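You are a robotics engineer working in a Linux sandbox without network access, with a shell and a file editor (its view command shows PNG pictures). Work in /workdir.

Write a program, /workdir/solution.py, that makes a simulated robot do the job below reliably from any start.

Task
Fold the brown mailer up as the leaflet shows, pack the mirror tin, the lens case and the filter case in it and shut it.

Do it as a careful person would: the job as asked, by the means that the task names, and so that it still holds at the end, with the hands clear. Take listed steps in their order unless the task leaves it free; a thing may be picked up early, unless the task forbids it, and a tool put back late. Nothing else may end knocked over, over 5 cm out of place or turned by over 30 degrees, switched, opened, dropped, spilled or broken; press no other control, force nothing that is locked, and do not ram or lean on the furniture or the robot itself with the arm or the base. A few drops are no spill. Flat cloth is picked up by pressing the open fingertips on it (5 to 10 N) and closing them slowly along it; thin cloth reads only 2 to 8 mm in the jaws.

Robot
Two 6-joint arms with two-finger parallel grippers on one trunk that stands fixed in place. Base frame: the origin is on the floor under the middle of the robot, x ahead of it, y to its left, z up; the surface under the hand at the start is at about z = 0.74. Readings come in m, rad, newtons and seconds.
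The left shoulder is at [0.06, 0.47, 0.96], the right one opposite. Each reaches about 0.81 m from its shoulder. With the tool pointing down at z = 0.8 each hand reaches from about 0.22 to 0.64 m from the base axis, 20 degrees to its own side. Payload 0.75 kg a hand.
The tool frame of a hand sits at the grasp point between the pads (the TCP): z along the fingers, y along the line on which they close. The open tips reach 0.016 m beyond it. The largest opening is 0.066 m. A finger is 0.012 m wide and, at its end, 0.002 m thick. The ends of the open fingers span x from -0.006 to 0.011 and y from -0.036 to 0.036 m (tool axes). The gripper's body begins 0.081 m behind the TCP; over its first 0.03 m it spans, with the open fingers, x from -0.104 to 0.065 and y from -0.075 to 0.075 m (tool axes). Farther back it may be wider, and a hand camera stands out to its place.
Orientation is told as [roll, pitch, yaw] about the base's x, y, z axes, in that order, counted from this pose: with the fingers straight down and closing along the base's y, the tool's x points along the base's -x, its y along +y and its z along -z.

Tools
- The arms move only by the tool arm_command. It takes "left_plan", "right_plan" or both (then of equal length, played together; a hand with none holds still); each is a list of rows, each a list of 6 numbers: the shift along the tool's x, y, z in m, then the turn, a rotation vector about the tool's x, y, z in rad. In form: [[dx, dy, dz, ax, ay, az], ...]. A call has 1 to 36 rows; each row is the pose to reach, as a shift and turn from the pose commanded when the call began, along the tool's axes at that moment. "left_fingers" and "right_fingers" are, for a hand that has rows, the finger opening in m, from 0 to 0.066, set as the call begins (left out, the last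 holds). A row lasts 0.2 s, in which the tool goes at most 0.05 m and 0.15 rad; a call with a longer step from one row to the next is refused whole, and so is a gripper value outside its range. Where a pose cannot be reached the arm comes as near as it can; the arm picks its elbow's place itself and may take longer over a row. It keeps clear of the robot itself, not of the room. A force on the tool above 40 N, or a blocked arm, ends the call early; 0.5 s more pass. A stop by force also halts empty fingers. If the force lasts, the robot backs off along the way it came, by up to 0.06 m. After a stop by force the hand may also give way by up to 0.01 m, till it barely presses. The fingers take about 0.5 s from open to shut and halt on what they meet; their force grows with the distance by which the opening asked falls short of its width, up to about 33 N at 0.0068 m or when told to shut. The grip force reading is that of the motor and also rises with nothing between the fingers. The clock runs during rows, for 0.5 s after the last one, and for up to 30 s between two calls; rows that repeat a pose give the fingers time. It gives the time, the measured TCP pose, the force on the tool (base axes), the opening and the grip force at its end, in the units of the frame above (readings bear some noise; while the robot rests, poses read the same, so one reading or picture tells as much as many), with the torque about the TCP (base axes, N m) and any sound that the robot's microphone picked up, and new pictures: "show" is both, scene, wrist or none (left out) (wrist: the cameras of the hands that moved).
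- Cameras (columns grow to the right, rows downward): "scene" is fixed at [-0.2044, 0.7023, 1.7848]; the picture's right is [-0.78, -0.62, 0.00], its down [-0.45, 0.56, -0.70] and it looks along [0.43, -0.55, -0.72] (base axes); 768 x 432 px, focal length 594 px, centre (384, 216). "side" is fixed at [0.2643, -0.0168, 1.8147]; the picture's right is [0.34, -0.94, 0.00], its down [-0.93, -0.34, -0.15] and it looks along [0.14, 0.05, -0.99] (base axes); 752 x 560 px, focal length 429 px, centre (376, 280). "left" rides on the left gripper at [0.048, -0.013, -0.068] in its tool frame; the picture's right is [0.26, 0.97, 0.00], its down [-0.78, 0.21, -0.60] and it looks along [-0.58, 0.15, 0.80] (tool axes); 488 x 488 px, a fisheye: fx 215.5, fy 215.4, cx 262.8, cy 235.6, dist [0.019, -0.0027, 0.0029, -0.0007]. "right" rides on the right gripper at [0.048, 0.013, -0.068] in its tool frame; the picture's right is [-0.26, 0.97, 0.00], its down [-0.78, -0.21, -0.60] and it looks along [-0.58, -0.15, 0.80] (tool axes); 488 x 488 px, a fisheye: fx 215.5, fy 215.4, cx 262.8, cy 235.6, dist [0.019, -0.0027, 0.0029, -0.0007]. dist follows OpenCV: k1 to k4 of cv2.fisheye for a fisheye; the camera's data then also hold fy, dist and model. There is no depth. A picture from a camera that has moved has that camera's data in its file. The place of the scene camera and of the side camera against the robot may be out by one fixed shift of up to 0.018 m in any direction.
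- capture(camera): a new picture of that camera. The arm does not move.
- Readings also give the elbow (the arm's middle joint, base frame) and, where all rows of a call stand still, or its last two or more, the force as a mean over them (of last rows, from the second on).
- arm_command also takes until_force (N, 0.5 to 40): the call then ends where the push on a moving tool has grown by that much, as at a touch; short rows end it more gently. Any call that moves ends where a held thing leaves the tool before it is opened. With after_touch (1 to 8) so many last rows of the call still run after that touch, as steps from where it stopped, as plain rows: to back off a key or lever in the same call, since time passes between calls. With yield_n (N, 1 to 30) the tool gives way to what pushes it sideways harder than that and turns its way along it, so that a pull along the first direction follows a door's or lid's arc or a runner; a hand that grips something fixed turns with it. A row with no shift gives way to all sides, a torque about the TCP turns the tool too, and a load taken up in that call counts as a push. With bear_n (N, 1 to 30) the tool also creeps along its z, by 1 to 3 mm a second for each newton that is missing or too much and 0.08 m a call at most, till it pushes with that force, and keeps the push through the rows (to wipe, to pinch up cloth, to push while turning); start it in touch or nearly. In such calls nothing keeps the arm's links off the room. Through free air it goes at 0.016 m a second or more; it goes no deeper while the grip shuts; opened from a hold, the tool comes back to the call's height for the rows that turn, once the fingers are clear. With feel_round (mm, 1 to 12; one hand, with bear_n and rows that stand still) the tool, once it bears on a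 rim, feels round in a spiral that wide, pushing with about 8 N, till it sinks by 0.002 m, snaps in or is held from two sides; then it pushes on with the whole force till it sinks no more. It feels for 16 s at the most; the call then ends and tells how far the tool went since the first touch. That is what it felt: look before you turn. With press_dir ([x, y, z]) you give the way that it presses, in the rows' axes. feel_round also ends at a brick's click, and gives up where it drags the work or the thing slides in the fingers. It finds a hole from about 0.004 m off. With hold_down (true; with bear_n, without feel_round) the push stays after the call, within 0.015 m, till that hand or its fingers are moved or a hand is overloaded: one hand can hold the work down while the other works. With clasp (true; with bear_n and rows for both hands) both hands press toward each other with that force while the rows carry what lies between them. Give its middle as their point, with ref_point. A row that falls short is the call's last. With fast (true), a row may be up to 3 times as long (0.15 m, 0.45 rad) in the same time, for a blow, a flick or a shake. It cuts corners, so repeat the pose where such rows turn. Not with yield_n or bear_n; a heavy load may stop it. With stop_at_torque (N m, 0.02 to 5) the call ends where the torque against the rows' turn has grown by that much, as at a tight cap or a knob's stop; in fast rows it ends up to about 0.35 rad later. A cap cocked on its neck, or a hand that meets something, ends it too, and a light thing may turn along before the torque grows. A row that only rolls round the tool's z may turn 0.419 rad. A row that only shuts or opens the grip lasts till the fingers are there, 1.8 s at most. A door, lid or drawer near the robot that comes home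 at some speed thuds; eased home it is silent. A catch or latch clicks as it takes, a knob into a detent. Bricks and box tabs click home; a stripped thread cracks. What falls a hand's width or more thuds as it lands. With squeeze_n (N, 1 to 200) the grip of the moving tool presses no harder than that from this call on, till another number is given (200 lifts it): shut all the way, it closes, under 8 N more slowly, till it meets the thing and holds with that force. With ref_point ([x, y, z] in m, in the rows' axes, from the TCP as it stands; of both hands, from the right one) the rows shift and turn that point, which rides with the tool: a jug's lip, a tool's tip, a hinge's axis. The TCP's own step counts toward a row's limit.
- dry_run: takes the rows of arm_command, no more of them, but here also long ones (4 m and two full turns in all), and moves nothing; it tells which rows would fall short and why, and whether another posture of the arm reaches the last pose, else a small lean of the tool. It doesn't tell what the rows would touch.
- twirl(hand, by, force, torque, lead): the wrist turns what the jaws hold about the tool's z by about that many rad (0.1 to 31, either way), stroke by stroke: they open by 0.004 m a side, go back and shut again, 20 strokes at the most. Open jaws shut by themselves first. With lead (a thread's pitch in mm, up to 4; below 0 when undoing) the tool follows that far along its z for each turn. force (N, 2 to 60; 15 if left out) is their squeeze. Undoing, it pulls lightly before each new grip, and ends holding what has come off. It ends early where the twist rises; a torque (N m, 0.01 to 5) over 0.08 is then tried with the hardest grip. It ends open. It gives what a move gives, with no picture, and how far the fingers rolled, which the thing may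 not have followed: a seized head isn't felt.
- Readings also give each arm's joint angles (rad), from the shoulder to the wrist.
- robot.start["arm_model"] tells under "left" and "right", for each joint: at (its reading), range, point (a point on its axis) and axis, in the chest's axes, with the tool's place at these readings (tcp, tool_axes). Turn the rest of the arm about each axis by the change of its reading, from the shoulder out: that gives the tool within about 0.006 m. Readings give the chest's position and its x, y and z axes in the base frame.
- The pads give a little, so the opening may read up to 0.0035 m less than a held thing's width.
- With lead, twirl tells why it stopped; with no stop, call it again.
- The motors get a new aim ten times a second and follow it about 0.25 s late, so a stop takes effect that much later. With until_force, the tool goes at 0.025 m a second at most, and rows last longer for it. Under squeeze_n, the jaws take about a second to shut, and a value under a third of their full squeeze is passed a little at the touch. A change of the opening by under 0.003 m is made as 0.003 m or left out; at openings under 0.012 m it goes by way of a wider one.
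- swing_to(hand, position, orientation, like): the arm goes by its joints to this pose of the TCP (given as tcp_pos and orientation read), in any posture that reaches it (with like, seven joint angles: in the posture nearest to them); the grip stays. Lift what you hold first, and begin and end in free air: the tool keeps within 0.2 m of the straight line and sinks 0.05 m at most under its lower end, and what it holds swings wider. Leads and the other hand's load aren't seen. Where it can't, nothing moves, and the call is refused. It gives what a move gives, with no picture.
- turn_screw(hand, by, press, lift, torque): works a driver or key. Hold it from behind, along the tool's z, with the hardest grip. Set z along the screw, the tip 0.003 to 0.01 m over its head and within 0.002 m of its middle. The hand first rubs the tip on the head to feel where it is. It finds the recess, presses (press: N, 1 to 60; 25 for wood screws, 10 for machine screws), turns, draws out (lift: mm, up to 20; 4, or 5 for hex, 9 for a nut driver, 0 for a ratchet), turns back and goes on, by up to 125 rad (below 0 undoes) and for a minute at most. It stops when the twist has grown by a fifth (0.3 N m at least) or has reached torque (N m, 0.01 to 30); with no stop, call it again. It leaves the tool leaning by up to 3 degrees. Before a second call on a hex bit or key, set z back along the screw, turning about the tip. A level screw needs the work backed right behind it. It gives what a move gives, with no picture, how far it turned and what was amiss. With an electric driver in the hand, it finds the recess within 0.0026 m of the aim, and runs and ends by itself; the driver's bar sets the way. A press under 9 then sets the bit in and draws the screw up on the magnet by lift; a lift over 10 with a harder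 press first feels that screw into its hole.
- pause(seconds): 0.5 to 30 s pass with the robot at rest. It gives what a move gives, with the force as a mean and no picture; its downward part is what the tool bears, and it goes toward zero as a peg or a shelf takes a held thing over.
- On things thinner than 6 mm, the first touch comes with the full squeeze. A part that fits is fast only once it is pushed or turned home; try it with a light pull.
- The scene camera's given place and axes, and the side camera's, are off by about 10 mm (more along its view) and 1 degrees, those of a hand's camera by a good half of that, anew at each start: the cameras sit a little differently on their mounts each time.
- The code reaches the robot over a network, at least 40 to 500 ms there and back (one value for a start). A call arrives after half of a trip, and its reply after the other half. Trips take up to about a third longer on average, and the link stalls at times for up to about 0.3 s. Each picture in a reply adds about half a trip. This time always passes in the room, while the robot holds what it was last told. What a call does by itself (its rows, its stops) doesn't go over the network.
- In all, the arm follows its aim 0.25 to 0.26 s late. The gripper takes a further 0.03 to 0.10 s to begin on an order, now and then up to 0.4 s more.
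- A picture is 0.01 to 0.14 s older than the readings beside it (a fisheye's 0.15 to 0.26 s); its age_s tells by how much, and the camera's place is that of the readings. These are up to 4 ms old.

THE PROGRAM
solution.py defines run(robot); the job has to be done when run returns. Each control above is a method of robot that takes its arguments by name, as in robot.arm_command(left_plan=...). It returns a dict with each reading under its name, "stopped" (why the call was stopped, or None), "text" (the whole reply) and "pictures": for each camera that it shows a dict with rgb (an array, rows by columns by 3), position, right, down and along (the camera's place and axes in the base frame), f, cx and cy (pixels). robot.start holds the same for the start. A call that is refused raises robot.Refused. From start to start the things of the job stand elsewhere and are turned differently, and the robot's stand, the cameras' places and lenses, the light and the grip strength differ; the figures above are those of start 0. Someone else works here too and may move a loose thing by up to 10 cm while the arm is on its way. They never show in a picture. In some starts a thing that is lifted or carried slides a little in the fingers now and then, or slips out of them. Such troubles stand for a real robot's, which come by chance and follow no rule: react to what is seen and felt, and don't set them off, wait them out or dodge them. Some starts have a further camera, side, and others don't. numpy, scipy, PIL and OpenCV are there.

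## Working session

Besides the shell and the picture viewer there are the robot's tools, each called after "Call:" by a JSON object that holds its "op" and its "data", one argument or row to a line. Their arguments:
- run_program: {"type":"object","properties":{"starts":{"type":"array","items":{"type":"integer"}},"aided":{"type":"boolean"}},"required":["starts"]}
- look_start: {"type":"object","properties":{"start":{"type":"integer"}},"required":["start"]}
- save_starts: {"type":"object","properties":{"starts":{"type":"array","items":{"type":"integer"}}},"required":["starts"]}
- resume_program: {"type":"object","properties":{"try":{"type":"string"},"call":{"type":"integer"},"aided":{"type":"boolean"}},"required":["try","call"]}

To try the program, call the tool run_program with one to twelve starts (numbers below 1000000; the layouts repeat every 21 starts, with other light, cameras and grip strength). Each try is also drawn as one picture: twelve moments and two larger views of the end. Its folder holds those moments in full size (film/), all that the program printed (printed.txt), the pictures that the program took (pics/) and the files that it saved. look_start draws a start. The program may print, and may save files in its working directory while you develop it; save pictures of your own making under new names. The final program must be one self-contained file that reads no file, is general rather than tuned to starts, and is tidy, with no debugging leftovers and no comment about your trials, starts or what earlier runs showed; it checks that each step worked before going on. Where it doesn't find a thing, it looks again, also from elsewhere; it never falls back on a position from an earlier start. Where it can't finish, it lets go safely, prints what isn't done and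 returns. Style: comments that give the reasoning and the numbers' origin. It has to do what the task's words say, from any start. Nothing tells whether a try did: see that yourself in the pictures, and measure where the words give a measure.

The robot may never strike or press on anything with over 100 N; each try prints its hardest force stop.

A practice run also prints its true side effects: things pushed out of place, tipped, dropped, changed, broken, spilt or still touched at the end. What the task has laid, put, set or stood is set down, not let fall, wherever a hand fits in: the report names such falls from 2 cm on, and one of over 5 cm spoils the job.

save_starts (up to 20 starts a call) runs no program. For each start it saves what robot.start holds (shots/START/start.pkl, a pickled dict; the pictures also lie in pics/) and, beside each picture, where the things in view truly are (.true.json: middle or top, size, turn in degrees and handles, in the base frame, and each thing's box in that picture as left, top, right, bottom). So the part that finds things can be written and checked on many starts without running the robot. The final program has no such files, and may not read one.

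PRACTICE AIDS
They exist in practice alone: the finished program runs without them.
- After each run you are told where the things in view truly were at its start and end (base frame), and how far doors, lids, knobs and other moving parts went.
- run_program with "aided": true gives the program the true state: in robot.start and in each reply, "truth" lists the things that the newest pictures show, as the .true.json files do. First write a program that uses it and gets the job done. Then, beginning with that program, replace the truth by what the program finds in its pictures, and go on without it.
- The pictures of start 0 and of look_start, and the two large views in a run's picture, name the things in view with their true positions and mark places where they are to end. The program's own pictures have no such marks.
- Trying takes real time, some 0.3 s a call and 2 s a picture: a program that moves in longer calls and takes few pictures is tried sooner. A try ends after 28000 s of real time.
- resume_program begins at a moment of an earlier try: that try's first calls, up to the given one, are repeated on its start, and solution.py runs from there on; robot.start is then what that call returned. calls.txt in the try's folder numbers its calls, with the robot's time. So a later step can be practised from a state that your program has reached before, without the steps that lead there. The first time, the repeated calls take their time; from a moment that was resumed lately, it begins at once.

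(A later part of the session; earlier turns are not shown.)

```bash
cd /workdir && cat src/h_job.py src/z_dev.py src/z_exp1.py
```

```text
# ----------------------------------------------------------------------------------------------------------- the job

# The flat blank lies near the robot so that its lid clears the leaflet. With the back wall up it moves out, to give
# the hands room between the front wall and the robot's stand.
FLAT_SPOT, WORK_SPOT = spot(315., 0.), spot(390., 0.)
WORK_ZONE = 345.        # to either side: the side wall's edge, an open hand beyond it and half a thing

HOME = (170, 0, 135), aim(0, 50)        # each camera looks at the mailer from its side
OVERVIEW = (230, 0, 230), aim(0, 65)
OUTLOOKS = [((480, 0, 260), aim(0, 80)), ((330, 120, 260), aim(-30, 75)), ((330, -60, 260), aim(0, 85, 60))]
# Poses round the blank that turn each joint far enough to tell its offset from the others.
TOUR = [((150, 0, 130), aim(0, 50)), ((150, 0, 100), aim(0, 28)), ((120, 20, 120), aim(0, 45, 90)),
        ((60, 20, 130), aim(0, 85, 90)), ((50, 0, 130), aim(0, 80)), ((60, -10, 130), rot_x(10) @ aim(0, 85, -90))]
ROUNDS = 'right', 'right', 'left', 'left', 'right', 'left'      # the hand that folds, attempt by attempt


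def in_reach(points):
    return (points[..., 0] > 190) & (points[..., 0] < 680) & (points[..., 1] > -520)


class Job:
    def __init__(self, robot):
        self.rig = Rig(robot)
        self.mailer, self.spot = None, FLAT_SPOT
        self.things = {}            # name: x, y and turn, as last seen on the table
        self.packed = {}            # name: x and y in the mailer's frame
        self.sightings, self.places = [], []

    # ---- finding out where things are

    def pictures(self, plans):
        self.rig.move(plans, dict.fromkeys(plans, OPEN), travel=True, hold=2, show='wrist')
        return [View(self.rig.arms[hand], self.rig.last) for hand in plans]

    def pictures_from(self, pose, place=WORK_SPOT):
        return self.pictures({hand: Side(self.rig, hand, place).tip(*pose) for hand in HANDS})

    def survey(self, views=()):
        """Finds the flat blank, calibrates the arms on it and finds the things. Gives the views of the table."""
        for outlook in OUTLOOKS:
            views = [*views, *self.pictures_from(outlook), *self.pictures_from(OVERVIEW)]
            self.mailer = find_blank(views)
            tour = self.calibrate() if self.mailer else None
            if tour:
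                break
            views = []
        else:
            raise Trouble('the flat blank is not to be seen')
        views += tour
        for view in views:
            view.locate()
        for name in THINGS:
            self.search(name, views)
        return views

    def calibrate(self):
        """Each hand in turn looks at the flat blank from all round. Gives the views, or None if they disagree."""
        views = []
        for hand in HANDS:
            y = min(self.mailer['y'], 20) if hand == 'right' else max(self.mailer['y'], -20)
            side = Side(self.rig, hand, spot(np.clip(self.mailer['x'], 330, 400), y))
            for pose in TOUR:
                views += self.pictures({hand: side.tip(*pose)})
            side.go(side.tip(*OVERVIEW), travel=True)
        arms, places = self.rig.arms, self.places + [[self.mailer[key] for key in PLACE]]
        before = {hand: (arm.offsets, arm.mount) for hand, arm in arms.items()}
        mounts = {hand: fit_mount([view for view in views if view.arm.hand == hand]) for hand in HANDS}
        if not self.sightings:
            for hand in HANDS:
                arms[hand].mount = mounts[hand][0]
        for reaches in ((30, 30, 20, 12, 6, 3), (12, 6, 3, 3)):
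            turn, origin, sightings = rot_z(self.mailer['yaw']), A([self.mailer['x'], self.mailer['y'], TABLE]), []
            for view in views:
                view.locate()
                _, ((p, R),), share = fit_mailer([view], self.mailer, {}, (20, 4), reaches)
                if share > .7:
                    sightings.append((view, len(self.places), (turn.T @ (p - origin), turn.T @ R)))
            if min(sum(view.arm.hand == hand for view, _, _ in sightings) for hand in HANDS) < 3:
                break
            places, misses = calibrate(arms, mounts, self.sightings + sightings, places)
            self.mailer = flat_mailer(*places[-1])
        else:
            if np.percentile(misses, 75) < 5:
                self.sightings, self.places = self.sightings + sightings, places.tolist()
                for hand in HANDS:
                    self.rig.take_over(hand)
                return views
        for hand, arm in arms.items():
            arm.offsets, arm.mount = before[hand]
        return None

    def search(self, name, views=()):
        """Finds a thing on the table in these views, or else in new ones from elsewhere."""
        for pose in (None, *OUTLOOKS, OVERVIEW) if views else (*OUTLOOKS, OVERVIEW):
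            views = [*views, *(self.pictures_from(pose) if pose else ())]
            self.things[name] = find_thing(name, views, in_reach)
            if self.things[name] is not None:
                return
        del self.things[name]
        raise Trouble(f'the {name} is not to be seen')

    def look(self, changes):
        """Follows the mailer through a step; if it is not where it should be, searches for it."""
        x, y = pivot(dict(self.mailer, **changes))
        place, found = spot(np.clip(x - 35, 315, 430), np.clip(y, -60, 60)), []
        for hand, arm in self.rig.arms.items():
            if not arm.sure:
                side = Side(self.rig, hand, place)
                side.go(side.tip(*HOME), OPEN, travel=True)
                self.rig.swing(hand, side.tip(*HOME))
        for pose, far in ((HOME, False), (HOME, True), (OVERVIEW, True), (OUTLOOKS[1], True)):
            found.append(follow_mailer(self.pictures_from(pose, place), self.mailer, changes, far))
            mailer, share = max(found, key=lambda pair: pair[1])
            if share > .8:
                break
        if share < .65:
            raise Trouble('the mailer is not to be seen')
        self.mailer = mailer

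    def look_inside(self):
        side = Side(self.rig, 'left', self.mailer)
        view, = self.pictures({side.hand: side.tip([0, -20, 130], aim(0, 90, -90))})
        side.go(side.tip([170, -20, 135], aim(0, 80, -70)), travel=True)
        mailer, (view.pose,), _ = fit_mailer([view], self.mailer, dict(x=4, y=4, yaw=1, lid=3), (1.5, .4), (10, 6, 3, 3))
        found = {name: find_thing(name, [view], lambda p: np.all(abs(in_frame(mailer, p)) < [68, 34], -1), packed=True)
                 for name in THINGS}
        self.packed = {name: in_frame(mailer, thing[:2]) for name, thing in found.items() if thing is not None}

    # ---- taking a step

    def attempt(self, step, hand):
        """Takes a step, and looks what has come of it. If it is cut short, the hands let go first."""
        try:
            changes = step(Side(self.rig, hand, self.mailer), Side(self.rig, OTHER[hand], self.mailer), self.mailer)
            self.rig.effort = 1.
        except Trouble as trouble:
            print(f'A step was broken off: {trouble}.')
            changes = {}
            self.rig.back_off(hand)
            self.rig.back_off(OTHER[hand])
        self.look(changes)

    def centre(self):
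        """Brings the mailer to its spot if it has strayed from there, turning it by up to 50 degrees at a stroke."""
        for slack in (2, *[1] * 10, 2):
            mailer = self.mailer
            away, turn = np.linalg.norm(pivot(self.spot) - pivot(mailer)), wrap(self.spot['yaw'] - mailer['yaw'])
            if away < 12 * slack and abs(turn) < 3 * slack:
                return
            turn = 0 if away > 50 and abs(turn) > 20 else turn / np.ceil(abs(turn) / 50 + 1e-6)
            goal = about(pivot(self.spot), mailer['yaw'] + turn)
            if max(mailer['left outer'], mailer['right outer']) > 8 and mailer['front'] > 60:
                self.attempt(partial(carry, goal), 'right' if turn < 0 else 'left')
            else:
                flat = max(mailer[name] for name in HINGES) < 6
                self.attempt(partial(drag, goal, HANDLES if flat else both_halves([(125, 0)])), 'right')
        raise Trouble('the mailer does not come to its spot')

    def fold(self, step, hand):
        self.centre()
        self.attempt(step, hand)

    def repeat(self, step, hands, done):
        for hand in hands:
            if not done():
                self.fold(step, hand)
        if not done():
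            raise Trouble('the card does not stay folded')

    # ---- handling the things

    @contextmanager
    def carrying(self, grip):
        """Looks at a thing from right above and picks it up. If the way on fails, the thing is put back."""
        name = grip.name
        for _ in range(5):
            if name not in self.things:
                self.search(name)
            side, before = grip.frame(self.rig, self.things[name]), self.things.pop(name)[:2]
            view, = self.pictures({side.hand: grip.pose(side, 0, 0, 90)})
            thing = find_thing(name, [view], lambda p: np.linalg.norm(p - before, axis=-1) < 150)
            if thing is not None:
                self.things[name] = thing
                if np.linalg.norm(thing[:2] - before) < 25:
                    break
        else:
            raise Trouble(f'the {name} does not lie still')
        side = grip.frame(self.rig, self.things[name])
        side.go(grip.pose(side, 0, 0, 50), travel=True)
        side.go(grip.pose(side, 0, 0, 0), step=15, hold=1)
        side.go(grip.pose(side, 0, 0, 0), 0, hold=4, squeeze_n=200)
        grip.check(side)
        try:
            side.go(grip.pose(side, 0, 0, LOW), hold=1)
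            grip.check(side)
            yield side.hand
        except Trouble:
            self.rig.take_over(side.hand)
            p, R = self.rig.pose(side.hand)
            if self.rig.opening(side.hand) > 10:
                side.go([(A([*p[:2], TABLE + HIGH + 30]), R), grip.pose(side, 0, 0, HIGH)], travel=True)
                grip.set_down(side)
            raise

    def needed_room(self, plan):
        """How far each cell lies outside what the blank sweeps on its way to its spot and what the hands work in."""
        way, (x, y, _) = pivot(FLAT_SPOT) - pivot(self.mailer), np.moveaxis(plan.points, -1, 0)
        swept = np.linalg.norm(plan.points[..., :2] - pivot(FLAT_SPOT), axis=2) < SWEEP
        for u in np.linspace(0, 1, 5):
            moved = dict(self.mailer, x=self.mailer['x'] + way[0] * u, y=self.mailer['y'] + way[1] * u)
            swept |= footprint(moved, plan.cell, swept.shape) > 0
        return np.min([clearance(~swept, plan) - 45, abs(y) - WORK_ZONE, x - 280], 0)

    def parking_place(self, name, plan):
        """The nearest place on bare table that is not needed and leaves an open hand room."""
        bare = plan.mean(lambda warm, rosy, light: (abs(warm) < .12) & (abs(rosy) < .12) & (abs(light) < .45)) > .5
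        x, y, _ = np.moveaxis(plan.points, -1, 0)
        for other, thing in self.things.items():
            bare[np.hypot(x - thing[0], y - thing[1]) < (48 if other == name else 36)] = other == name
        bare |= footprint(self.mailer, plan.cell, bare.shape) > 0
        room, thing = clearance(cv2.medianBlur(bare.astype(np.uint8), 3), plan), self.things[name]
        cost = np.hypot(x - thing[0], y - thing[1]) + np.hypot(x - 380, abs(y) - 380) + 20 * np.maximum(85 - room, 0)
        cost[(self.needed_room(plan) < 15) | (y * thing[1] < 0) | (x > 540) | (abs(y) > 590)] = np.inf
        return plan.points[np.unravel_index(cost.argmin(), cost.shape)][:2]

    def park(self, name, plan, F, G, mailer):
        """Leaves a thing out of the way with its length along x, as it is taken for packing."""
        grip = Grip(name)
        with self.carrying(grip) as hand:
            place = self.parking_place(name, plan)
            side = Side(self.rig, hand, spot(*place))
            side.go(grip.pose(side, 0, 0, LOW), travel=True)
            grip.check(side)
        grip.set_down(side)
        self.things[name] = A([*place, 0.])
        return {}

    def put_in(self, name, F, G, mailer):
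        """Sets a thing down in the middle of the widest free stretch, as far as that leaves the fingers room.

        The first two lie toward the lid. The filter case is held by its near end, where the fingers pass them.
        """
        grip, y = (Grip(name, 3, 14), -2) if name == 'filter case' else (Grip(name, 22), 16)
        taken = sorted((x - THINGS[other][1] / 2, x + THINGS[other][1] / 2) for other, (x, _) in self.packed.items())
        gaps = np.reshape([-PACKING_END, *np.ravel(taken), PACKING_END], (-1, 2))
        middle = np.clip(max(gaps, key=np.diff).mean(), -24, 24) if taken else -24
        with self.carrying(grip) as hand:
            side, x = Side(self.rig, hand, mailer), middle * MIRROR[hand]
            side.go([grip.pose(side, 215, -10, LOW), grip.pose(side, 175, -10, HIGH)], travel=True)
            grip.check(side)
            side.go([grip.pose(side, 120, -10, HIGH), grip.pose(side, x, y, HIGH)], travel=True)
            for shift in (0, 4, -4, 8, -8, 0):      # a hand that stays high has the thing on a neighbour's edge
                side.go(grip.pose(side, x + shift, y, 27), step=14)
                grip.check(side)
                side.go(grip.pose(side, x + shift, y, CARD), step=10, hold=1)
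                if side.where()[2] < CARD + Grip.HEIGHT + 6:
                    break
        side.go(grip.pose(side, x + shift, y, CARD), grip.width + 6, hold=2)
        side.go([grip.pose(side, x + shift, y, 35), grip.pose(side, x, y, 85)], step=15)
        side.go(grip.pose(side, 170, -10, 110), travel=True)
        return {}

    # ---- the stages

    def lay_out(self):
        """Clears the middle of the table and lays the blank square there. The second round sees it from nearer by."""
        views = [View(arm, self.rig.last) for arm in self.rig.arms.values()]
        for hand in HANDS:
            self.rig.swing(hand, Side(self.rig, hand, WORK_SPOT).tip(*OVERVIEW))
        for first_views in (views, ()):
            plan = Plan(self.survey(first_views), 5, 0)
            self.look({})
            for name in list(THINGS) * 3:
                if name not in self.things:
                    self.search(name)
                column, row = np.round(plan.cell(self.things[name])).astype(int)
                if self.needed_room(plan)[row, column] < 0:
                    self.attempt(partial(self.park, name, plan), 'left')
            self.centre()

    def back_wall(self):
        for hand in ROUNDS:
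            if self.mailer['back'] < 12:
                self.fold(crease_wing, hand)
            if self.mailer['back'] < 28 and max(self.mailer[hand + ' wing'] + 5, self.mailer['back']) > 12:
                self.fold(lift_back, hand)
            if self.mailer['back'] >= 28:
                self.fold(fold_back, hand)
            if self.mailer['back'] > 72:
                self.spot = WORK_SPOT
                return
        raise Trouble('the back wall does not stand')

    def front_wall(self):
        for hand in ROUNDS:
            if self.mailer['front'] < 16:
                self.fold(crease_front, hand)
            if 7 < self.mailer['front'] < 28:
                self.fold(lift_front, hand)
            if self.mailer['front'] >= 28:
                self.fold(fold_front, hand)
            if self.mailer['front'] > 72:
                return
        raise Trouble('the front wall does not stand')

    def ears(self):
        for hand in ROUNDS[1:3]:
            self.repeat(fold_ears, [hand] * 4,
                        lambda: min(self.mailer[f'{hand} {wall} ear'] for wall in ('front', 'back')) >= EAR_DONE)

    def side_walls(self):
        for hand in ROUNDS[:3]:
            if self.mailer['lid'] > 3 or self.mailer[hand + ' wing'] > 7:
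                self.fold(lean_lid, hand)
        for hand in ROUNDS[1:3]:
            def angle(strip):
                return self.mailer[f'{hand} {strip}']

            for _ in range(5):
                if angle('outer') < 8:
                    self.fold(crease_side, hand)
                if angle('outer') < 25 and sum(map(angle, STRIPS)) > 9:
                    self.fold(lift_side, hand)
                if angle('outer') >= 25:
                    self.fold(roll_side if angle('outer') < 80 else lock_side, hand)
                if angle('outer') >= 80 and self.mailer.get(hand + ' clicked'):
                    break
            if angle('outer') < 80:
                raise Trouble(f'the {hand} wall does not lock')

    def pack(self):
        """The fingers need 30 mm beside a thing, so the first two are set down short of their ends and pushed there."""
        for name in 'mirror tin', 'lens case', 'filter case':
            for _ in range(6):
                if name not in self.packed:
                    self.fold(partial(self.put_in, name), 'left')
                elif name != 'filter case' and self.may_push(name):
                    self.fold(partial(push_to_end, name, self.packed[name]), 'left')
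                else:
                    break
                self.look_inside()
        if len(self.packed) < len(THINGS):
            raise Trouble(f'only these are seen in the mailer: {", ".join(self.packed)}')

    def may_push(self, name):
        """Whether a packed thing lies short of its end, with its half of the mailer to itself."""
        x = self.packed[name][0]
        return abs(x) + THINGS[name][1] / 2 < PACKING_END - 3 and all(
            other * np.sign(x) < abs(x) - 65 for key, (other, _) in self.packed.items() if key != name)

    def flaps(self):
        for hand in ROUNDS[1:3]:
            self.repeat(fold_wing, [hand] * 4, lambda: self.mailer[hand + ' wing'] > 84)
        self.repeat(fold_tuck, ROUNDS[2:], lambda: self.mailer['tuck'] > 38)

    def lid(self):
        self.repeat(shut_lid, ROUNDS[2:], lambda: lid_angle(self.mailer) > 86)


def clearance(free, plan):
    """For each cell, the distance to the nearest one that is not free."""
    return cv2.distanceTransform(free.astype(np.uint8), cv2.DIST_L2, 5) * plan.step


STAGES = [('laying the blank out', Job.lay_out), ('the back wall', Job.back_wall), ('the front wall', Job.front_wall),
          ('the ears', Job.ears), ('the side walls', Job.side_walls), ('packing', Job.pack),
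          ('the wings and the tuck flap', Job.flaps), ('shutting the lid', Job.lid)]


def run(robot):
    job = Job(robot)
    for number, (_, stage) in enumerate(STAGES):
        try:
            stage(job)
        except Trouble as trouble:      # each step has let go and drawn the hands back by now
            print(f'Stopped, as {trouble}. Not done: {", ".join(name for name, _ in STAGES[number:])}.')
            return
    print('The mailer is folded, packed and shut.')
# ---- development only
import pickle, time, traceback, os
np.set_printoptions(precision=2, suppress=True, linewidth=200)
NAMES={'front':'front wall','back':'back wall','lid':'lid','tuck':'tuck flap'}
for _h in HANDS:
    for _a,_b in (('front ear','front ear'),('back ear','back ear'),('wing','lid wing'),('outer','outer wall'),('top','wall top'),('inner','inner wall')): NAMES[f'{_h} {_a}']=f'{_h} {_b}'
SHORT={n:''.join(w[0] for w in n.split()) for n in HINGES}
class Dev:
    T={}; calls=0; n=0; log=[]; fresh=set(); tag=''; views=[]; shares=[]; stage=0; score=0
def note(*a):
    with open('log.txt','a') as f: print(*a,file=f)
def absorb(r):
    t=r.get('truth')
    if t is None: return
    for x in (t['things'] if isinstance(t,dict) else t):
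        n=x['name'].replace('brown mailer ',''); Dev.T[n]=x; Dev.fresh.add(n)
def true_mailer():
    if 'brown mailer' not in Dev.T: return None
    m=Dev.T['brown mailer']; s=flat_mailer(m['centre'][0]*1e3,m['centre'][1]*1e3,m['yaw'])
    for n,t in NAMES.items():
        if t in Dev.T: s[n]=float(Dev.T[t]['now'])
    return s
def true_thing(name):
    t=Dev.T.get(name); return A([t['centre'][0]*1e3,t['centre'][1]*1e3,t['yaw']]) if t else np.zeros(3)
def brief(s,stale=False): return '%.0f %.0f %.0f '%(s['x'],s['y'],s['yaw'])+' '.join('%s%.0f%s'%(SHORT[n],s[n],'?' if stale and NAMES[n] not in Dev.fresh else '') for n in HINGES if abs(s[n])>2.5)
def freeze(v): return dict(hand=v.arm.hand,lens=v.lens,q=v.q,opening=v.opening,offsets=v.arm.offsets,mount=v.arm.mount)
def thaw(d,arm=None):
    if arm is None: arm=Arm(d['hand']); arm.offsets,arm.mount=d['offsets'],d['mount']
    h=d['hand']; return View(arm,{'pictures':{h:d['lens']},h+'_joint angles':np.insert(d['q'],2,0),h+'_grip_width':d['opening']/1e3})
def keep(kind,views,**k):
    pickle.dump(dict(views=[freeze(v) for v in views],T=dict(Dev.T),fresh=set(Dev.fresh),truth=true_mailer(),call=Dev.calls,**k),open('%s_%03d.pkl'%(kind,Dev.calls),'wb'))
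_call=Rig.call
def call(self,name,**k):
    try: r=_call(self,name,**k)
    except Trouble as t: note('REFUSED',t); raise
    Dev.calls+=1; absorb(r)
    fr=[f for f in traceback.extract_stack() if f.name not in('call','play','move','go','<module>','wrapper','pictures','pictures_from')][-1]
    Dev.log.append(dict(n=Dev.calls,where='%s:%d'%(fr.name,fr.lineno),t=r['time_s'],stopped=r['stopped'],heard=re.findall(r'heard:.*',r['text']),
        **{h:dict(q=self.joints(h),off=self.arms[h].offsets,goal=self.arms[h].goal,push=self.arms[h].push,F=r[h+'_wrist_force'],M=r[h+'_torque'],w=self.opening(h),moved=h+'_plan' in k) for h in HANDS},truth=true_mailer()))
    if r['stopped'] or 'out of reach' in r['text']: note('  STOP',Dev.calls,Dev.log[-1]['where'],str(r['stopped'] or re.findall('.*out of reach.*',r['text']))[:130])
    if any('click' not in h for h in Dev.log[-1]['heard']): note('  HEARD',Dev.calls,Dev.log[-1]['where'],Dev.log[-1]['heard'])
    return r
Rig.call=call
def film(rig):
    if Dev.T:
        for cam in ('scene','side'):
            try: absorb(rig.robot.capture(camera=cam)); Dev.calls+=1
            except rig.robot.Refused: pass
def checkpoint(job):
    pickle.dump(dict(arms={h:a.__dict__ for h,a in job.rig.arms.items()},job={k:v for k,v in job.__dict__.items() if k not in('rig','sightings')},T=Dev.T,calls=Dev.calls,stage=Dev.stage),open('state_%03d.pkl'%Dev.calls,'wb'))
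    pickle.dump(Dev.log,open('trace.pkl','wb'))
_follow=follow_mailer
def follow_mailer(views,*a):
    r=_follow(views,*a); Dev.views+=views; Dev.shares.append(round(float(r[1]),2)); return r
_best=Plan.best
def best(s,sc):
    r=_best(s,sc); Dev.score=r[3]; return r
Plan.best=best
_look=Job.look
def look(self,changes):
    Dev.fresh=set(); Dev.views=[]; Dev.shares=[]; before=dict(self.mailer)
    try: _look(self,changes)
    finally:
        film(self.rig); t,m=true_mailer(),self.mailer; keep('look',Dev.views,before=before,changes=changes,fit=m,step=Dev.tag); checkpoint(self)
        err=' '.join('%s%+.0f'%(SHORT[n],m[n]-t[n]) for n in HINGES if abs(m[n]-t[n])>4 and NAMES[n] in Dev.fresh) if t else ''
        note(Dev.calls,'%.0fs'%self.rig.last['time_s'],Dev.tag,brief(t or m),'|',' '.join('%.0f'%wrap(m[k]-t[k]) for k in PLACE) if t else '',err,*Dev.shares)
Job.look=look
_attempt=Job.attempt
def attempt(self,step,hand):
    Dev.tag=getattr(step,'func',step).__name__+' '+hand[0]
    def logged(*a):
        try: return step(*a)
        except Trouble as t: note('  TROUBLE',Dev.calls,t,[f.name for f in traceback.extract_tb(t.__traceback__)][1:4]); raise
    _attempt(self,logged,hand)
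Job.attempt=attempt
_find=find_thing
def find_thing(name,views,allowed,packed=False):
    r=_find(name,views,allowed,packed)
    if not packed:
        if len(views)==1: keep('hover',views,name=name)
        note('  %s%d'%(name[:4],len(views)),None if r is None else (r-true_thing(name)*[1,1,0 if not Dev.T else 1]).round().tolist(),'%.2f'%Dev.score)
    elif name=='mirror tin': keep('inside',views)
    return r
_calibrate=calibrate
def calibrate(arms,mounts,sightings,places):
    r=_calibrate(arms,mounts,sightings,places); Dev.cal='%d %.1f %.1f'%(len(sightings),np.median(r[1]),r[1].max()); return r
_survey=Job.survey
def survey(self,views=()):
    V=_survey(self,views); keep('survey',V); Dev.tag='survey '+Dev.cal; return V
Job.survey=survey
_inside=Job.look_inside
def look_inside(self):
    _inside(self); m=true_mailer(); checkpoint(self)
    note('  inside',{n[:4]:p.round().tolist() for n,p in self.packed.items()},[(n[:4],*(rot_z(-m['yaw'])@(A(Dev.T[n]['centre'])*1e3-[m['x'],m['y'],740])).round().tolist(),round(wrap(Dev.T[n]['yaw']-m['yaw']))) for n in self.packed] if m else '')
Job.look_inside=look_inside
def run(robot):
    job=Job(robot); absorb(robot.start)
    if RESUME:
        d=pickle.load(open(RESUME[int(os.getcwd().split('start')[-1])],'rb'))
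        for h in HANDS: job.rig.arms[h].__dict__.update(d['arms'][h])
        job.__dict__.update(d['job']); Dev.T=d['T']; Dev.calls=d['calls']; Dev.stage=d['stage']
    try:
        for Dev.stage in range(Dev.stage,len(STAGES)): STAGES[Dev.stage][1](job)
        print('done',job.rig.last['time_s'])
    except Trouble as t: print('STOPPED',t,STAGES[Dev.stage][0],Dev.calls)
    finally: pickle.dump(Dev.log,open('trace.pkl','wb'))
```

```bash
cd /workdir && cat lg.py tr.py lib.py fake.py u10.py; ls runs | tail -12; ls
```

```text
import sys,re
# compact log: only changed hinges are shown
def show(run,a=0,b=9999):
    print('==',run); prev={}
    for l in open(f'runs/{run}/log.txt'):
        l=l.rstrip(); m=re.match(r'(\d+) (\d+s) (.*?) (-?\d+ -?\d+ -?\d+) ((?:[a-z]+-?\d+ ?)*) ?\| ?(.*)',l)
        if m:
            n=int(m[1]); cur=dict(re.findall(r'([a-z]+)(-?\d+)',m[5]))
            ch=' '.join(k+cur.get(k,'0') for k in {**prev,**cur} if abs(int(cur.get(k,0))-int(prev.get(k,0)))>2); prev={k:(cur.get(k,0) if abs(int(cur.get(k,0))-int(prev.get(k,0)))>2 else prev.get(k,0)) for k in {**prev,**cur}}
            l='%s %s %s %s|%s'%(m[1],m[3],m[4],ch,re.sub(r'^-?\d+ -?\d+ -?\d+','',m[6]).replace(' 0.',' .'))
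        else: n=show.n
        show.n=n
        if a<=n<=b: print(l.replace('.0,',',').replace('.0]',']').replace(', ',',').replace("'",''))
for x in sys.argv[1:]:
    p=x.split(':'); show.n=0; show(p[0],*map(int,p[1:]))
exec(open('lib.py').read())
run,a,b=sys.argv[1],int(sys.argv[2]),int(sys.argv[3]); L=pickle.load(open(f'runs/{run}/trace.pkl','rb')); keys=sys.argv[4].split(',') if len(sys.argv)>4 else None
for e in L:
    if a<=e['n']<=b:
        t=e['truth']; out='%d %s '%(e['n'],e['where'])
        for h in HANDS:
            d=e[h]
            if d['moved'] and d['goal'] is not None:
                S=Side(None,h,t or spot(390,0)); p,R=forward(h,d['q']+d['off'])
                out+='%s lag%s F%s w%.0f q5:%.0f '%(h[0],(S.axes.T@(p-d['goal'][0])).round().astype(int).tolist(),(S.axes.T@d['F']).round().astype(int).tolist(),d['w'],np.degrees(d['q'][4]))
        if t: out+='| %.0f %.0f %.0f '%(t['x'],t['y'],t['yaw'])+' '.join('%s%.0f'%(SHORT[n],t[n]) for n in HINGES if (SHORT[n] in keys if keys else abs(t[n])>1.5))
        print(out.replace(', ',','),e['stopped'] or '',*e['heard'])
import sys,os,pickle,json,glob,time
for _f in sorted(glob.glob('/workdir/src/[a-y]_*.py')): exec(open(_f).read())
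from PIL import Image
np.set_printoptions(precision=2, suppress=True, linewidth=200)
def start_views(s):
    d=pickle.load(open(f'shots/{s}/start.pkl','rb')); return [View(Arm(h),d) for h in HANDS]
def start_truth(s):
    T={}
    for f in glob.glob(f'shots/{s}/pics/*.true.json'):
        for t in json.load(open(f))['things']: T[t['name']]=t
    return T
def tile(ims,cols,name,sc=1):
    ims=[np.dstack([i]*3) if i.ndim==2 else i for i in ims]; ims=[cv2.resize(np.clip(i,0,255).astype(np.uint8),None,fx=sc,fy=sc,interpolation=cv2.INTER_AREA if sc<1 else cv2.INTER_CUBIC) for i in ims]
    h=max(i.shape[0] for i in ims);w=max(i.shape[1] for i in ims); W=np.zeros((h*((len(ims)+cols-1)//cols),w*cols,3),np.uint8)
    for k,i in enumerate(ims): W[k//cols*h:k//cols*h+i.shape[0],k%cols*w:k%cols*w+i.shape[1]]=i
    Image.fromarray(W).save(f'v/{name}.png')
def fake_view(hand,pose):
    v=start_views(16)[HANDS.index(hand)]; v.q=inverse(hand,*pose[:2]); v.locate(); return v
def finger_mask(hand):
    f=f'v/mask_{hand}.npy'
    if not os.path.exists(f): np.save(f,np.mean([start_views(s)[HANDS.index(hand)].maps[...,2]<DARK for s in range(20)],0))
    return np.load(f)
def draw(v,state,im,pose=None,col=(0,255,0),sc=1):
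    pose=pose or v.pose; fr=placed(state); P=rim_points(fr,slice(None)); d=np.linalg.norm(P-pose[0],axis=1); vis=cast(fr,pose[0],unit(P-pose[0]))>d-2
    for u in v.project(P[vis],pose): cv2.circle(im,tuple(np.round((u+.5)*sc*16-8).astype(int)),6,col,-1,cv2.LINE_AA,4)
    return im
def folded(n,x=390,y=0):
    s=flat_mailer(x,y,-90)
    if n>=1: s['back']=85
    if n>=2: s['front']=85
    for h in HANDS:
        if n>=3: s[h+' front ear']=s[h+' back ear']=89
        if n>=4: s[h+' outer']=s[h+' top']=s[h+' inner']=s['back']=s['front']=90
        if n>=5: s[h+' wing']=93; s['tuck']=50
    if n>=6: s['lid']=s['tuck']=90
    return s
exec(open('/workdir/src/z_dev.py').read())
def load(path):
    d=pickle.load(open(path,'rb')); arms={}
    for x in d['views']:
        a=arms.setdefault(x['hand'],Arm(x['hand'])); a.offsets,a.mount=x['offsets'],x['mount']
    d['V']=[thaw(x,arms[x['hand']]) for x in d['views']]; return d
def plan_image(V,step=3,h=0):
    p=Plan(V,step,h); L=A([sample(v.rgb,v.project(p.points)) for v in V]); return ((L*p.weights[...,None]).sum(0)/(p.weights.sum(0)[...,None]+1e-12))[::-1,::-1],p
exec(open('lib.py').read())
import traceback
from scipy.spatial import cKDTree
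def hexa(c, n):
    U = np.stack(np.meshgrid(*[np.linspace(0, 1, k) for k in n], indexing='ij'), -1).reshape(-1, 3); U = U[((U == 0) | (U == 1)).any(1)]
    r = A(c[0]) * (1 - U[:, 2:]) + A(c[1]) * U[:, 2:]
    return np.c_[r[:, 0] + (r[:, 1] - r[:, 0]) * U[:, 0], r[:, 2] + (r[:, 3] - r[:, 2]) * U[:, 1], r[:, 4]]
_hp={}
def hand_parts(h, w):
    if (h,w) in _hp: return _hp[h,w]
    g = w/2; s = MIRROR[h]; P = {}
    f = np.vstack([hexa(((-1.2, 8.5, g, g + 2.2, 16), (-17.2, 18, g + 4.3, g + 21.4, -30)), (4, 3, 14)), hexa(((-17.2, 18, g + 4.3, g + 21.4, -30), (-27, 30, g + 7, g + 33, -60)), (7, 5, 7)), hexa(((-27, 30, g + 7, g + 33, -60), (-22, 22, g + 5, g + 36, -81)), (7, 5, 4))])
    P['f+'] = f; P['f-'] = f * [1, -1, 1]
    P['rail'] = hexa(((-32, 28, -75, 75, -81), (-32, 28, -75, 75, -113)), (8, 18, 5))
    P['body'] = hexa(((-30, 30, -35, 35, -113), (-30, 30, -35, 35, -215)), (6, 6, 9))
    P['d405'] = np.vstack([hexa(((-104, -62, -22, 22, -100), (-98, -56, -22, 22, -138)), (6, 6, 5)), hexa(((-62, -30, -14, 14, -115), (-62, -30, -14, 14, -140)), (4, 3, 3))])
    P['fish'] = hexa(((36, 65, 13 * s - 14, 13 * s + 14, -62), (36, 65, 13 * s - 14, 13 * s + 14, -92)), (5, 5, 5))
    _hp[h,w]=(np.vstack(list(P.values())),sum([[k]*len(v) for k,v in P.items()],[])); return _hp[h,w]
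def cloud(h,pose,w): P,n=hand_parts(h,round(w)); return pose[0]+P@pose[1].T,n
def to_mailer(state,W):
    R,t=placed(state); L=np.einsum('pni,pij->pnj',W[None]-t[:,None],R); d=(np.einsum('pnj,pkj->pnk',L,PLANES[...,:3])-PLANES[:,None,:,3]).max(2)
    p,i=np.unravel_index(d.argmin(),d.shape); return d[p,i],list(PANELS)[p],i
class Fake:
    class Refused(Exception): pass
    def __init__(s,poses):
        s.pose=dict(poses); s.w={h:66. for h in HANDS}; s.t=0; s.rec=[]; s.start=s.reply(); s.grip=None
    def reply(s):
        r=dict(stopped=None,text='',time_s=s.t,pictures={})
        for h in HANDS: r[h+'_joint angles']=np.insert(inverse(h,*s.pose[h]),2,0); r[h+'_grip_width']=s.w[h]/1e3
        return r
    def pause(s,seconds): s.t+=seconds; return s.reply()
    def arm_command(s,**k):
        st=[f for f in traceback.extract_stack() if f.name not in('call','play','move','go','arm_command','<module>')]; fr=st[-1]
        base=dict(s.pose); H=[h for h in HANDS if h+'_plan' in k]; n=len(k[H[0]+'_plan']); assert n<=36
        for h in H:
            if h+'_fingers' in k: s.w[h]=k[h+'_fingers']*1e3 if (k[h+'_fingers']>0 or not s.grip) else s.grip
        rows=[]
        for i in range(n):
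            for h in H:
                r=A(k[h+'_plan'][i]); new=(base[h][0]+base[h][1]@r[:3]*1e3,base[h][1]@rot(r[3:])); d=strides([s.pose[h],new])[0]; assert d[0]<50 and d[1]<.15,d
                s.pose[h]=new
            rows.append(dict(s.pose))
        s.t+=n*.2+.8; s.rec.append((fr.name,fr.lineno,H,rows,dict(s.w))); return s.reply()
def fake_rig(place,pose=None):
    ps={h:Side(None,h,place).tip(*(pose or HOME))[:2] for h in HANDS}; f=Fake(ps); rig=Rig(f)
    for h in HANDS: rig.take_over(h); rig.arms[h].command=ps[h]; rig.arms[h].slack=lambda q:(np.zeros(6),np.full(6,1e-9))
    return f,rig
def report(f,states,lim=4,tips=False):
    for name,line,H,rows,w in f.rec:
        out={}
        def worst(k,d,txt):
            if k not in out or d<out[k][0]: out[k]=(d,txt)
        for row in rows:
            C={h:cloud(h,row[h],w[h]) for h in HANDS}
            d=cKDTree(C['left'][0]).query(C['right'][0],distance_upper_bound=30)[0].min()
            if d<20: worst('hands',d,'')
            for h in H:
                W,n=C[h]; q=inverse(h,*row[h]); far=np.linalg.norm(W-row[h][0],axis=1)>w[h]/2+22
                if q[4]<.22: worst(h[0]+'sing',np.degrees(q[4]),'')
                m=np.min([q-JOINT_LOW,JOINT_HIGH-q])
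                if m<.1: worst(h[0]+'lim',np.degrees(m),'')
                if W[far,2].min()-TABLE<lim: worst(h[0]+'table',W[far,2].min()-TABLE,n[np.flatnonzero(far)[W[far,2].argmin()]])
                d=np.maximum(W[:,0]-180,W[:,2]-830).min()
                if d<15: worst(h[0]+'stand',d,'')
                for j,S in enumerate(states):
                    d,p,i=to_mailer(S,W)
                    if d<lim: worst('%s%d'%(h[0],j),d,'%s/%s@%.0f'%(n[i],p,16-((W[i]-row[h][0])@row[h][1])[2]))
        if out: print(' ',name,line,'|'.join('%s %.0f %s'%(k,*v) for k,v in out.items()))
def check(step,hand,before,after,lim=4):
    f,rig=fake_rig(before); step(Side(rig,hand,before),Side(rig,OTHER[hand],before),before)
    rig.move({h:Side(rig,h,before).tip(*HOME) for h in HANDS},dict.fromkeys(HANDS,66),travel=True)
    print(step.__name__,hand,'%.0fs'%f.t); report(f,[before,after],lim)
exec(open('fake.py').read())
def st(n,**k): return dict(folded(n),**k)
f=partial(push_to_end,'lens case',(24,16)); f.__name__='p'; check(f,'left',st(4),st(4),10)
m=st(5); F=Side(None,'left',m)
def parts(pose,w,S):
    W,n=cloud('left',pose,w); n=A(n); out=[]
    for k in sorted(set(n)):
        d,p,i=to_mailer(S,W[n==k])
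        if d<12: out.append('%s/%s %.1f@%.0f'%(k,p,d,16-((W[n==k][i]-pose[0])@pose[1])[2]))
    return out
fl=lambda lid,tuck:F.tip(tuck_point(-20,lid,tuck,32,-3),aim(0,66),27)
li=lambda lid,tilt,o:F.tip(lid_point(-20,lid,56,-3),rot_x(tilt)@aim(0,66),-o/2)
for l,t in ((0,50),(3,84),(25,90),(45,95)): print(l,t,parts(fl(l,t),54,st(5,lid=l,tuck=t)))
for l,t in ((46,110),(46,113),(46,116),(57,113),(67,113)): print(l,t,parts(li(l,l-45,44),44,st(5,lid=l,tuck=t)))
print(parts(li(69,10,60),60,st(5,lid=69,tuck=100)),parts(li(76,0,60),60,st(5,lid=76,tuck=97)),parts(li(90,0,60),60,st(6)))
054_start0
054_start11
054_start15
054_start3
055_start11
056_start11
057_start1
057_start2
057_start4
057_start5
057_start6
057_start7
build.py
calib003.pkl
chk.py
dev
fake.py
geom0.py
jl.py
lg.py
lib.py
mk.py
mont.py
pics
runs
shots
showtruth.py
solution.py
src
src_056
start0
t1.py
t10.py
t11.py
t12.py
t13.py
t14.py
t15.py
t16.py
t17.py
t18.py
t19.py
t2.py
t20.py
t21.py
t22.py
t23.py
t24.py
t3.py
t4.py
t5.py
t6.py
t7.py
t8.py
t9.py
tr.py
u1.py
u10.py
u2.py
u3.py
u4.py
u5.py
u6.py
u7.py
u8.py
u9.py
v
w1.py
w2.py
w3.py
w4.py
w5.py
w6.py
w7.py
w8.py
w9.py
```

```bash
cd /workdir && python3 lg.py 057_start1 057_start6:200 057_start4:250 057_start5:400 057_start7:300; ls runs/057_start1 | head -80
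```

```text
== 057_start1
  lens18 [5,-2,178] 0.59
  filt18 [6,-3,2] 0.52
  mirr18 [3,-3,-178] 0.72
21 survey 11 1.2 1.8 326 106 -130 |  1.0
  filt1 [4,-5,-1] 0.73
34 park l 326 106 -130 |  .99
  mirr1 [3,-3,-178] 0.71
47 park l 326 106 -130 |  1.01
52 drag r 320 31 -131 |  .99
57 drag r 317 9 -98 |  1.0
62 drag r 313 2 -92 |  1.0
  lens16 [5,-4,178] 0.52
  filt16 [3,-11,0] 0.49
  mirr16 [4,-2,-28] 0.66
81 survey 23 1.2 1.8 313 2 -92 |  1.0
91 crease_wing r 314 1 -92 rw19|  1.0
103 lift_back r 315 2 -91 b40|  .91
115 fold_back r 316 1 -91 b85 l11|  .98
120 drag r 381 5 -90 |  .99
  STOP 126 crease_front:1027 stopped in row 4 (right hand): the held thing left the tool; the commanded pose is now the measured one
135 crease_front r 382 5 -90 b78 f12|  .99
145 lift_front r 386 4 -89 f43|  .99
156 fold_front r 392 7 -86 f92 lfe-26 rfe-26|  .94
178 fold_ears r 394 8 -86 b74 l7 f83 rfe95 rbe95|  .95
200 fold_ears l 394 6 -85 rw15 lfe96 lbe96|  .97
214 lean_lid r 398 3 -82 rw-13 b82 l-4 lbe88| lbe+10 .97
219 drag r 389 5 -87 | lbe+10 .97
224 drag r 386 4 -89 | lbe+10 .98
238 crease_side r 388 4 -89 f89| lbe+10 rt-6 ri+7 .96
252 crease_side r 391 5 -88 | lbe+10 rt-6 ri+6 .97
266 crease_side r 391 7 -87 b79 rt7| lbe+10 rt-6 ri+4 .96
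280 crease_side r 392 11 -87 ri4| lbe+10 rt-6 ri+4 .96
295 lift_side r 393 12 -87 rt12 ro38| lbe+10 ro+9 rt-21 .89
323 roll_side r 397 25 -83 rfe90 rbe90 rt74 ri105 ro90 lo5| lbe+8 rfe+6 rbe+6 ro-43 rt+30 ri-29 .91
333 carry r 384 4 -91 b82 l0| lbe+8 rfe+6 rbe+6 ro-43 rt+29 ri-29 .89
  STOP 342 roll_side:1234 stopped in row 4 (right hand): the force on the tool passed its limit at 40 N (the readings are from after the stop); the commande
  TROUBLE 342 a move ended early (stopped in row 4 (right hand): the force on the tool passed its limit at 40 N (the readings are from after the stop); the commanded pose is now the measured one) [roll_side,go,move]
  STOP 349 look:1459 [right hand out of reach,approached as far as the arm can: row 4 (row 4: joint 4 at its end (1 is at the shoulder); short by 0.0
351 roll_side r 386 35 -99 lbe96 rt78 ri101| rbe+6 ro-43 rt+26 ri-26
== 057_start6
204 lean_lid r 402 3 -84 rw-16 b82 l-18 lbe88| lbe+7 .97
218 crease_side r 405 4 -83 l0 f89 rt9 ri4| lbe+6 .97
223 drag r 397 2 -87 | lbe+6 .95
238 lift_side r 398 4 -86 b79 ro41| lbe+6 1.01
266 roll_side r 393 6 -87 b82 f84 rfe89 rbe89 rt76 ri103 ro90| lbe+7 rfe+4 rbe+5 ro-35 rt+33 ri-25 .92
  STOP 273 roll_side:1229 ["right hand out of reach,approached as far as the arm can: row 6 (row 6: the arm cant take that pose from this posture; short b
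  TROUBLE 273 a move ended early (a row fell short) [roll_side,go,move]
284 roll_side r 397 5 -87 b90 lfe91 lbe91| rfe+4 rbe+5 ro-35 rt+31 ri-23 .92
  STOP 291 roll_side:1229 ["right hand out of reach,approached as far as the arm can: row 6 (row 6: the arm cant take that pose from this posture; short b
  TROUBLE 291 a move ended early (a row fell short) [roll_side,go,move]
302 roll_side r 398 6 -86 | lbe+5 rfe+4 ro-35 rt+30 ri-23 .91
  STOP 309 roll_side:1229 ["right hand out of reach,approached as far as the arm can: row 6 (row 6: the arm cant take that pose from this posture; short b
  TROUBLE 309 a move ended early (a row fell short) [roll_side,go,move]
320 roll_side r 399 12 -87 | rfe+4 ro-35 rt+30 ri-22 .91
  STOP 327 roll_side:1229 ["right hand out of reach,approached as far as the arm can: row 6 (row 6: the arm cant take that pose from this posture; short b
  TROUBLE 327 a move ended early (a row fell short) [roll_side,go,move]
338 roll_side r 397 20 -88 rt79 ri100| ro-35 rt+30 ri-22 .9
== 057_start4
257 crease_side r 392 2 -87 f90 rt3 ri16| lbe+5 rt+4 ri-7 .97
272 lift_side r 396 3 -86 ro40| lbe+5 rt+7 ri-9 .99
300 roll_side r 392 4 -87 l0 f87 rfe90 rbe90 rt74 ri105 ro90| rfe+6 rbe+6 ro-46 rt+13 ri-33 .9
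  STOP 307 roll_side:1229 ["right hand out of reach,approached as far as the arm can: row 7 (row 7: the arm cant take that pose from this posture; short b
  TROUBLE 307 a move ended early (a row fell short) [roll_side,go,move]
318 roll_side r 370 -25 -78 f91 lbe86| lbe+8 rfe+7 rbe+6 rt+13 ri-33 .91
328 carry r 389 2 -90 | lbe+8 rbe+6 rt+13 ri-33 .96
337 lock_side r 390 0 -90 b88 rt78 ri101| lbe+8 rt+20 ri-8 .97
351 crease_side l 392 -1 -90 lo3 lt10 li5| lbe+8 rt+20 ri-8 .96
366 lift_side l 392 -3 -90 lbe89 lo40| lbe+4 rt+20 ri-8 .96
394 roll_side l 385 -10 -90 lfe89 lo90 lt80 li99| lo+5 lt+18 li-4 rt+20 ri-8 .99
  mirr1 [-1,-2,-109] 0.65
409 put_in l 385 -10 -90 | lo+5 lt+17 li-4 rt+20 ri-8 .97
  inside {mirr: [-21,11]} [(mirr,-23,13,11,35)]
418 push_to_end l 385 -10 -90 | lo+5 lt+17 li-4 rt+20 ri-8 .97
  inside {mirr: [-45,13]} [(mirr,-48,14,11,34)]
427 push_to_end l 386 -10 -90 | lo+5 lt+17 li-4 rt+20 ri-8 .98
  inside {mirr: [-45,11]} [(mirr,-47,14,11,34)]
436 push_to_end l 386 -10 -90 | lo+5 lt+17 li-4 rt+20 ri-8 .98
  inside {mirr: [-44,13]} [(mirr,-48,14,11,34)]
445 push_to_end l 386 -10 -90 | lo+5 lt+18 li-4 rt+20 ri-8 .98
  inside {mirr: [-45,12]} [(mirr,-48,14,11,34)]
454 push_to_end l 386 -10 -90 | lo+5 lt+17 li-4 rt+21 ri-8 .97
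  inside {mirr: [-45,11]} [(mirr,-48,14,11,34)]
  lens1 [1,-2,-1] 0.80
471 put_in l 386 -10 -90 | lo+5 lt+17 li-4 rt+20 ri-8 .97
  inside {lens: [25,15],mirr: [-45,12]} [(lens,23,16,11,0),(mirr,-48,14,11,34)]
480 push_to_end l 386 -8 -90 | lo+5 lt+17 li-4 rt+21 ri-8 .97
  inside {lens: [52,20],mirr: [-44,13]} [(lens,49,20,11,12),(mirr,-48,14,11,34)]
  filt1 [3,-3,0] 0.80
497 put_in l 386 -8 -90 | lo+5 lt+18 li-4 rt+20 ri-8 .99
  inside {lens: [51,21],filt: [6,-6],mirr: [-45,12]} [(lens,50,21,11,11),(filt,5,-6,11,-89),(mirr,-48,14,11,34)]
517 fold_wing r 386 -8 -89 rw94 l-3| lo+5 lt+17 li-4 rt+21 ri-9 .98
535 fold_wing l 387 -7 -90 lw95| lo+5 lt+17 rt+21 ri-9 .96
548 fold_tuck l 389 -6 -92 l0 t51| lo+4 lt+17 rt+21 ri-9 .98
  TROUBLE 550 a pose is out of the left reach [shut_lid,go,move]
557 shut_lid l 389 -5 -92 | lt+17 rt+21 ri-9 1.01
  TROUBLE 559 a pose is out of the left reach [shut_lid,go,move]
566 shut_lid l 392 -2 -91 | lt+17 rt+21 ri-9 .98
579 shut_lid r 391 -5 -89 b91 l82 lt95 li84 t97| l+4 t-8 li+10 rt+21 ri-9 .93
== 057_start5
403 push_to_end l 384 1 -91 | lo+7 lt+18 li-5 ro+5 rt+6 ri-5 .97
  inside {lens: [44,23],mirr: [-52,18]} [(lens,47,22,11,12),(mirr,-48,18,11,129)]
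412 push_to_end l 384 2 -91 | lo+7 lt+18 li-5 ro+5 rt+6 ri-5 .96
  inside {lens: [45,23],mirr: [-51,18]} [(lens,48,22,11,12),(mirr,-48,18,11,129)]
421 push_to_end l 384 3 -91 | lo+7 lt+17 li-5 ro+5 rt+6 ri-5 .95
  inside {lens: [47,23],mirr: [-51,18]} [(lens,49,23,11,12),(mirr,-49,17,11,130)]
430 push_to_end l 384 3 -92 | lo+7 lt+17 li-5 ro+5 rt+6 ri-5 .96
  inside {lens: [54,24],mirr: [-44,18]} [(lens,49,24,11,12),(mirr,-49,17,11,130)]
  filt1 [4,-3,-180] 0.76
  TROUBLE 436 the filter case is not in the fingers [put_in,__enter__,carrying]
443 put_in l 384 3 -92 | lo+7 lt+17 li-5 ro+5 rt+6 ri-5 .95
  inside {lens: [54,24],mirr: [-44,17]} [(lens,49,24,11,12),(mirr,-49,17,11,130)]
  filt1 [3,-1,178] 0.41
  filt1 [5,-3,178] 0.75
461 put_in l 384 3 -92 | lo+7 lt+17 li-5 ro+5 rt+6 ri-5 .94
  inside {lens: [49,25],filt: [3,1],mirr: [-51,17]} [(lens,51,24,11,11),(filt,6,-1,11,90),(mirr,-49,17,11,130)]
481 fold_wing r 384 6 -91 rw95| lo+7 lt+17 li-5 ro+4 rt+6 ri-5 .94
499 fold_wing l 386 4 -92 lw95| lo+7 lt+16 li-5 ro+4 rt+6 ri-5 .93
512 fold_tuck l 388 4 -93 t51| lo+6 lt+16 li-5 ro+4 rt+6 ri-5 .92
  TROUBLE 514 a pose is out of the left reach [shut_lid,go,move]
521 shut_lid l 388 5 -94 rt84 ri95| lo+6 lt+16 li-5 .98
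  TROUBLE 523 a pose is out of the left reach [shut_lid,go,move]
530 shut_lid l 406 10 -88 | lo+6 lt+16 li-5 .99
  TROUBLE 532 a pose is out of the right reach [shut_lid,go,move]
539 shut_lid r 406 10 -88 lt95 li85| lo+6 li+9 .95
  TROUBLE 541 a pose is out of the left reach [shut_lid,go,move]
548 shut_lid l 409 4 -91 rt95 ri84| lo+6 li+9 rt-9 ri+11 .98
== 057_start7
306 crease_side l 398 -1 -86 lt10 li4| lfe+19 lbe+5 lt-6 li+4 rt+18 ri-7 .97
321 lift_side l 402 1 -86 lfe89 lt16 lo39| lfe+5 lbe+5 lt-4 rt+18 ri-7 .98
349 roll_side l 394 -4 -86 lt78 li101 lo90| lbe+6 lo+13 lt-46 li-29 rt+17 ri-6 .98
358 lock_side l 395 -4 -86 | lo+6 lt+17 li-5 rt+18 ri-6 .98
  mirr1 [-2,0,19] 0.75
373 put_in l 395 -4 -86 | lo+6 lt+17 li-5 rt+18 ri-6 .97
  inside {mirr: [-21,15]} [(mirr,-22,15,11,-94)]
382 push_to_end l 396 -5 -87 | lo+6 lt+17 li-5 rt+18 ri-6 .97
  inside {mirr: [-43,13]} [(mirr,-46,16,11,-94)]
391 push_to_end l 396 -4 -87 | lo+6 lt+17 li-5 rt+18 ri-6 .97
  inside {mirr: [-42,15]} [(mirr,-46,15,11,-94)]
400 push_to_end l 397 -5 -87 | lo+6 lt+17 li-5 rt+18 ri-6 .96
  inside {mirr: [-43,14]} [(mirr,-46,15,11,-94)]
409 push_to_end l 397 -5 -87 | lo+6 lt+17 li-5 rt+18 ri-6 .97
  inside {mirr: [-43,13]} [(mirr,-46,15,11,-94)]
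418 push_to_end l 397 -4 -87 | lo+6 lt+17 li-5 rt+18 ri-6 .98
  inside {mirr: [-41,14]} [(mirr,-46,15,11,-94)]
  lens1 [-2,3,-180] 0.85
435 put_in l 397 -4 -87 | lo+6 lt+17 li-5 ro+4 rt+18 ri-6 .98
  inside {lens: [27,15],mirr: [-45,14]} [(lens,26,16,11,90),(mirr,-46,15,11,-94)]
444 push_to_end l 396 -3 -87 | lo+6 lt+17 li-5 ro+4 rt+18 ri-6 .97
  inside {lens: [49,20],mirr: [-50,16]} [(lens,51,18,11,99),(mirr,-46,15,11,-94)]
  filt1 [-1,0,0] 0.80
  STOP 452 put_in:1599 stopped in row 14 (right hand): the held thing left the tool; the commanded pose is now the measured one
  TROUBLE 453 the filter case is not in the fingers [put_in,check]
464 put_in l 397 -4 -87 | lo+6 lt+17 li-5 ro+4 rt+18 ri-6 .97
  inside {lens: [52,19],mirr: [-44,14]} [(lens,51,18,11,99),(mirr,-46,15,11,-94)]
  filt1 [-1,1,1] 0.61
  filt1 [-1,1,1] 0.72
  TROUBLE 471 the filter case is not in the fingers [put_in,__enter__,carrying]
478 put_in l 397 -4 -87 | lo+6 lt+17 li-5 ro+4 rt+18 ri-6 .97
  inside {lens: [52,19],mirr: [-44,13]} [(lens,51,18,11,99),(mirr,-46,15,11,-94)]
  filt1 [-1,0,1] 0.39
  filt1 [-1,0,1] 0.73
496 put_in l 397 -4 -87 | lo+6 lt+17 li-5 ro+4 rt+18 ri-6 .97
  inside {lens: [52,19],filt: [5,-2],mirr: [-44,14]} [(lens,51,18,11,99),(filt,5,-1,11,-91),(mirr,-46,15,11,-94)]
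516 fold_wing r 396 -3 -87 rw20 b91 l0| lo+6 lt+17 li-5 ro+4 rt+18 ri-6 .97
534 fold_wing r 394 -1 -86 rw95| lo+6 lt+17 li-5 ro+4 rt+18 ri-6 .96
552 fold_wing l 396 -2 -87 lt81 li98 lw95| lo+6 lt+17 li-4 ro+4 rt+18 ri-6 .97
565 fold_tuck l 399 -2 -88 ri84 rt95 t50| lo+5 lt+17 li-4 ro+4 ri+9 .96
  TROUBLE 567 a pose is out of the left reach [shut_lid,go,move]
574 shut_lid l 399 -2 -88 | lo+5 lt+17 li-4 ro+4 ri+9 .97
587 shut_lid l 395 1 -88 l82 t97| t-7 lt+17 li-4 ri+9 .98
593 shut_lid r 395 1 -88 l92 t88| l-4 lt+17 li-4 ri+9 .98
calls.txt
film
film.png
hover_022.pkl
hover_035.pkl
log.txt
look_021.pkl
look_034.pkl
look_047.pkl
look_052.pkl
look_057.pkl
look_062.pkl
look_081.pkl
look_091.pkl
look_103.pkl
look_115.pkl
look_120.pkl
look_135.pkl
look_145.pkl
look_156.pkl
look_178.pkl
look_200.pkl
look_214.pkl
look_219.pkl
look_224.pkl
look_238.pkl
look_252.pkl
look_266.pkl
look_280.pkl
look_295.pkl
look_323.pkl
look_333.pkl
look_351.pkl
pics
printed.txt
solution.py
state_021.pkl
state_034.pkl
state_047.pkl
state_052.pkl
state_057.pkl
state_062.pkl
state_081.pkl
state_091.pkl
state_103.pkl
state_115.pkl
state_120.pkl
state_135.pkl
state_145.pkl
state_156.pkl
state_178.pkl
state_200.pkl
state_214.pkl
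state_219.pkl
state_224.pkl
state_238.pkl
state_252.pkl
state_266.pkl
state_280.pkl
state_295.pkl
state_323.pkl
state_333.pkl
state_351.pkl
survey_018.pkl
survey_078.pkl
trace.pkl
```

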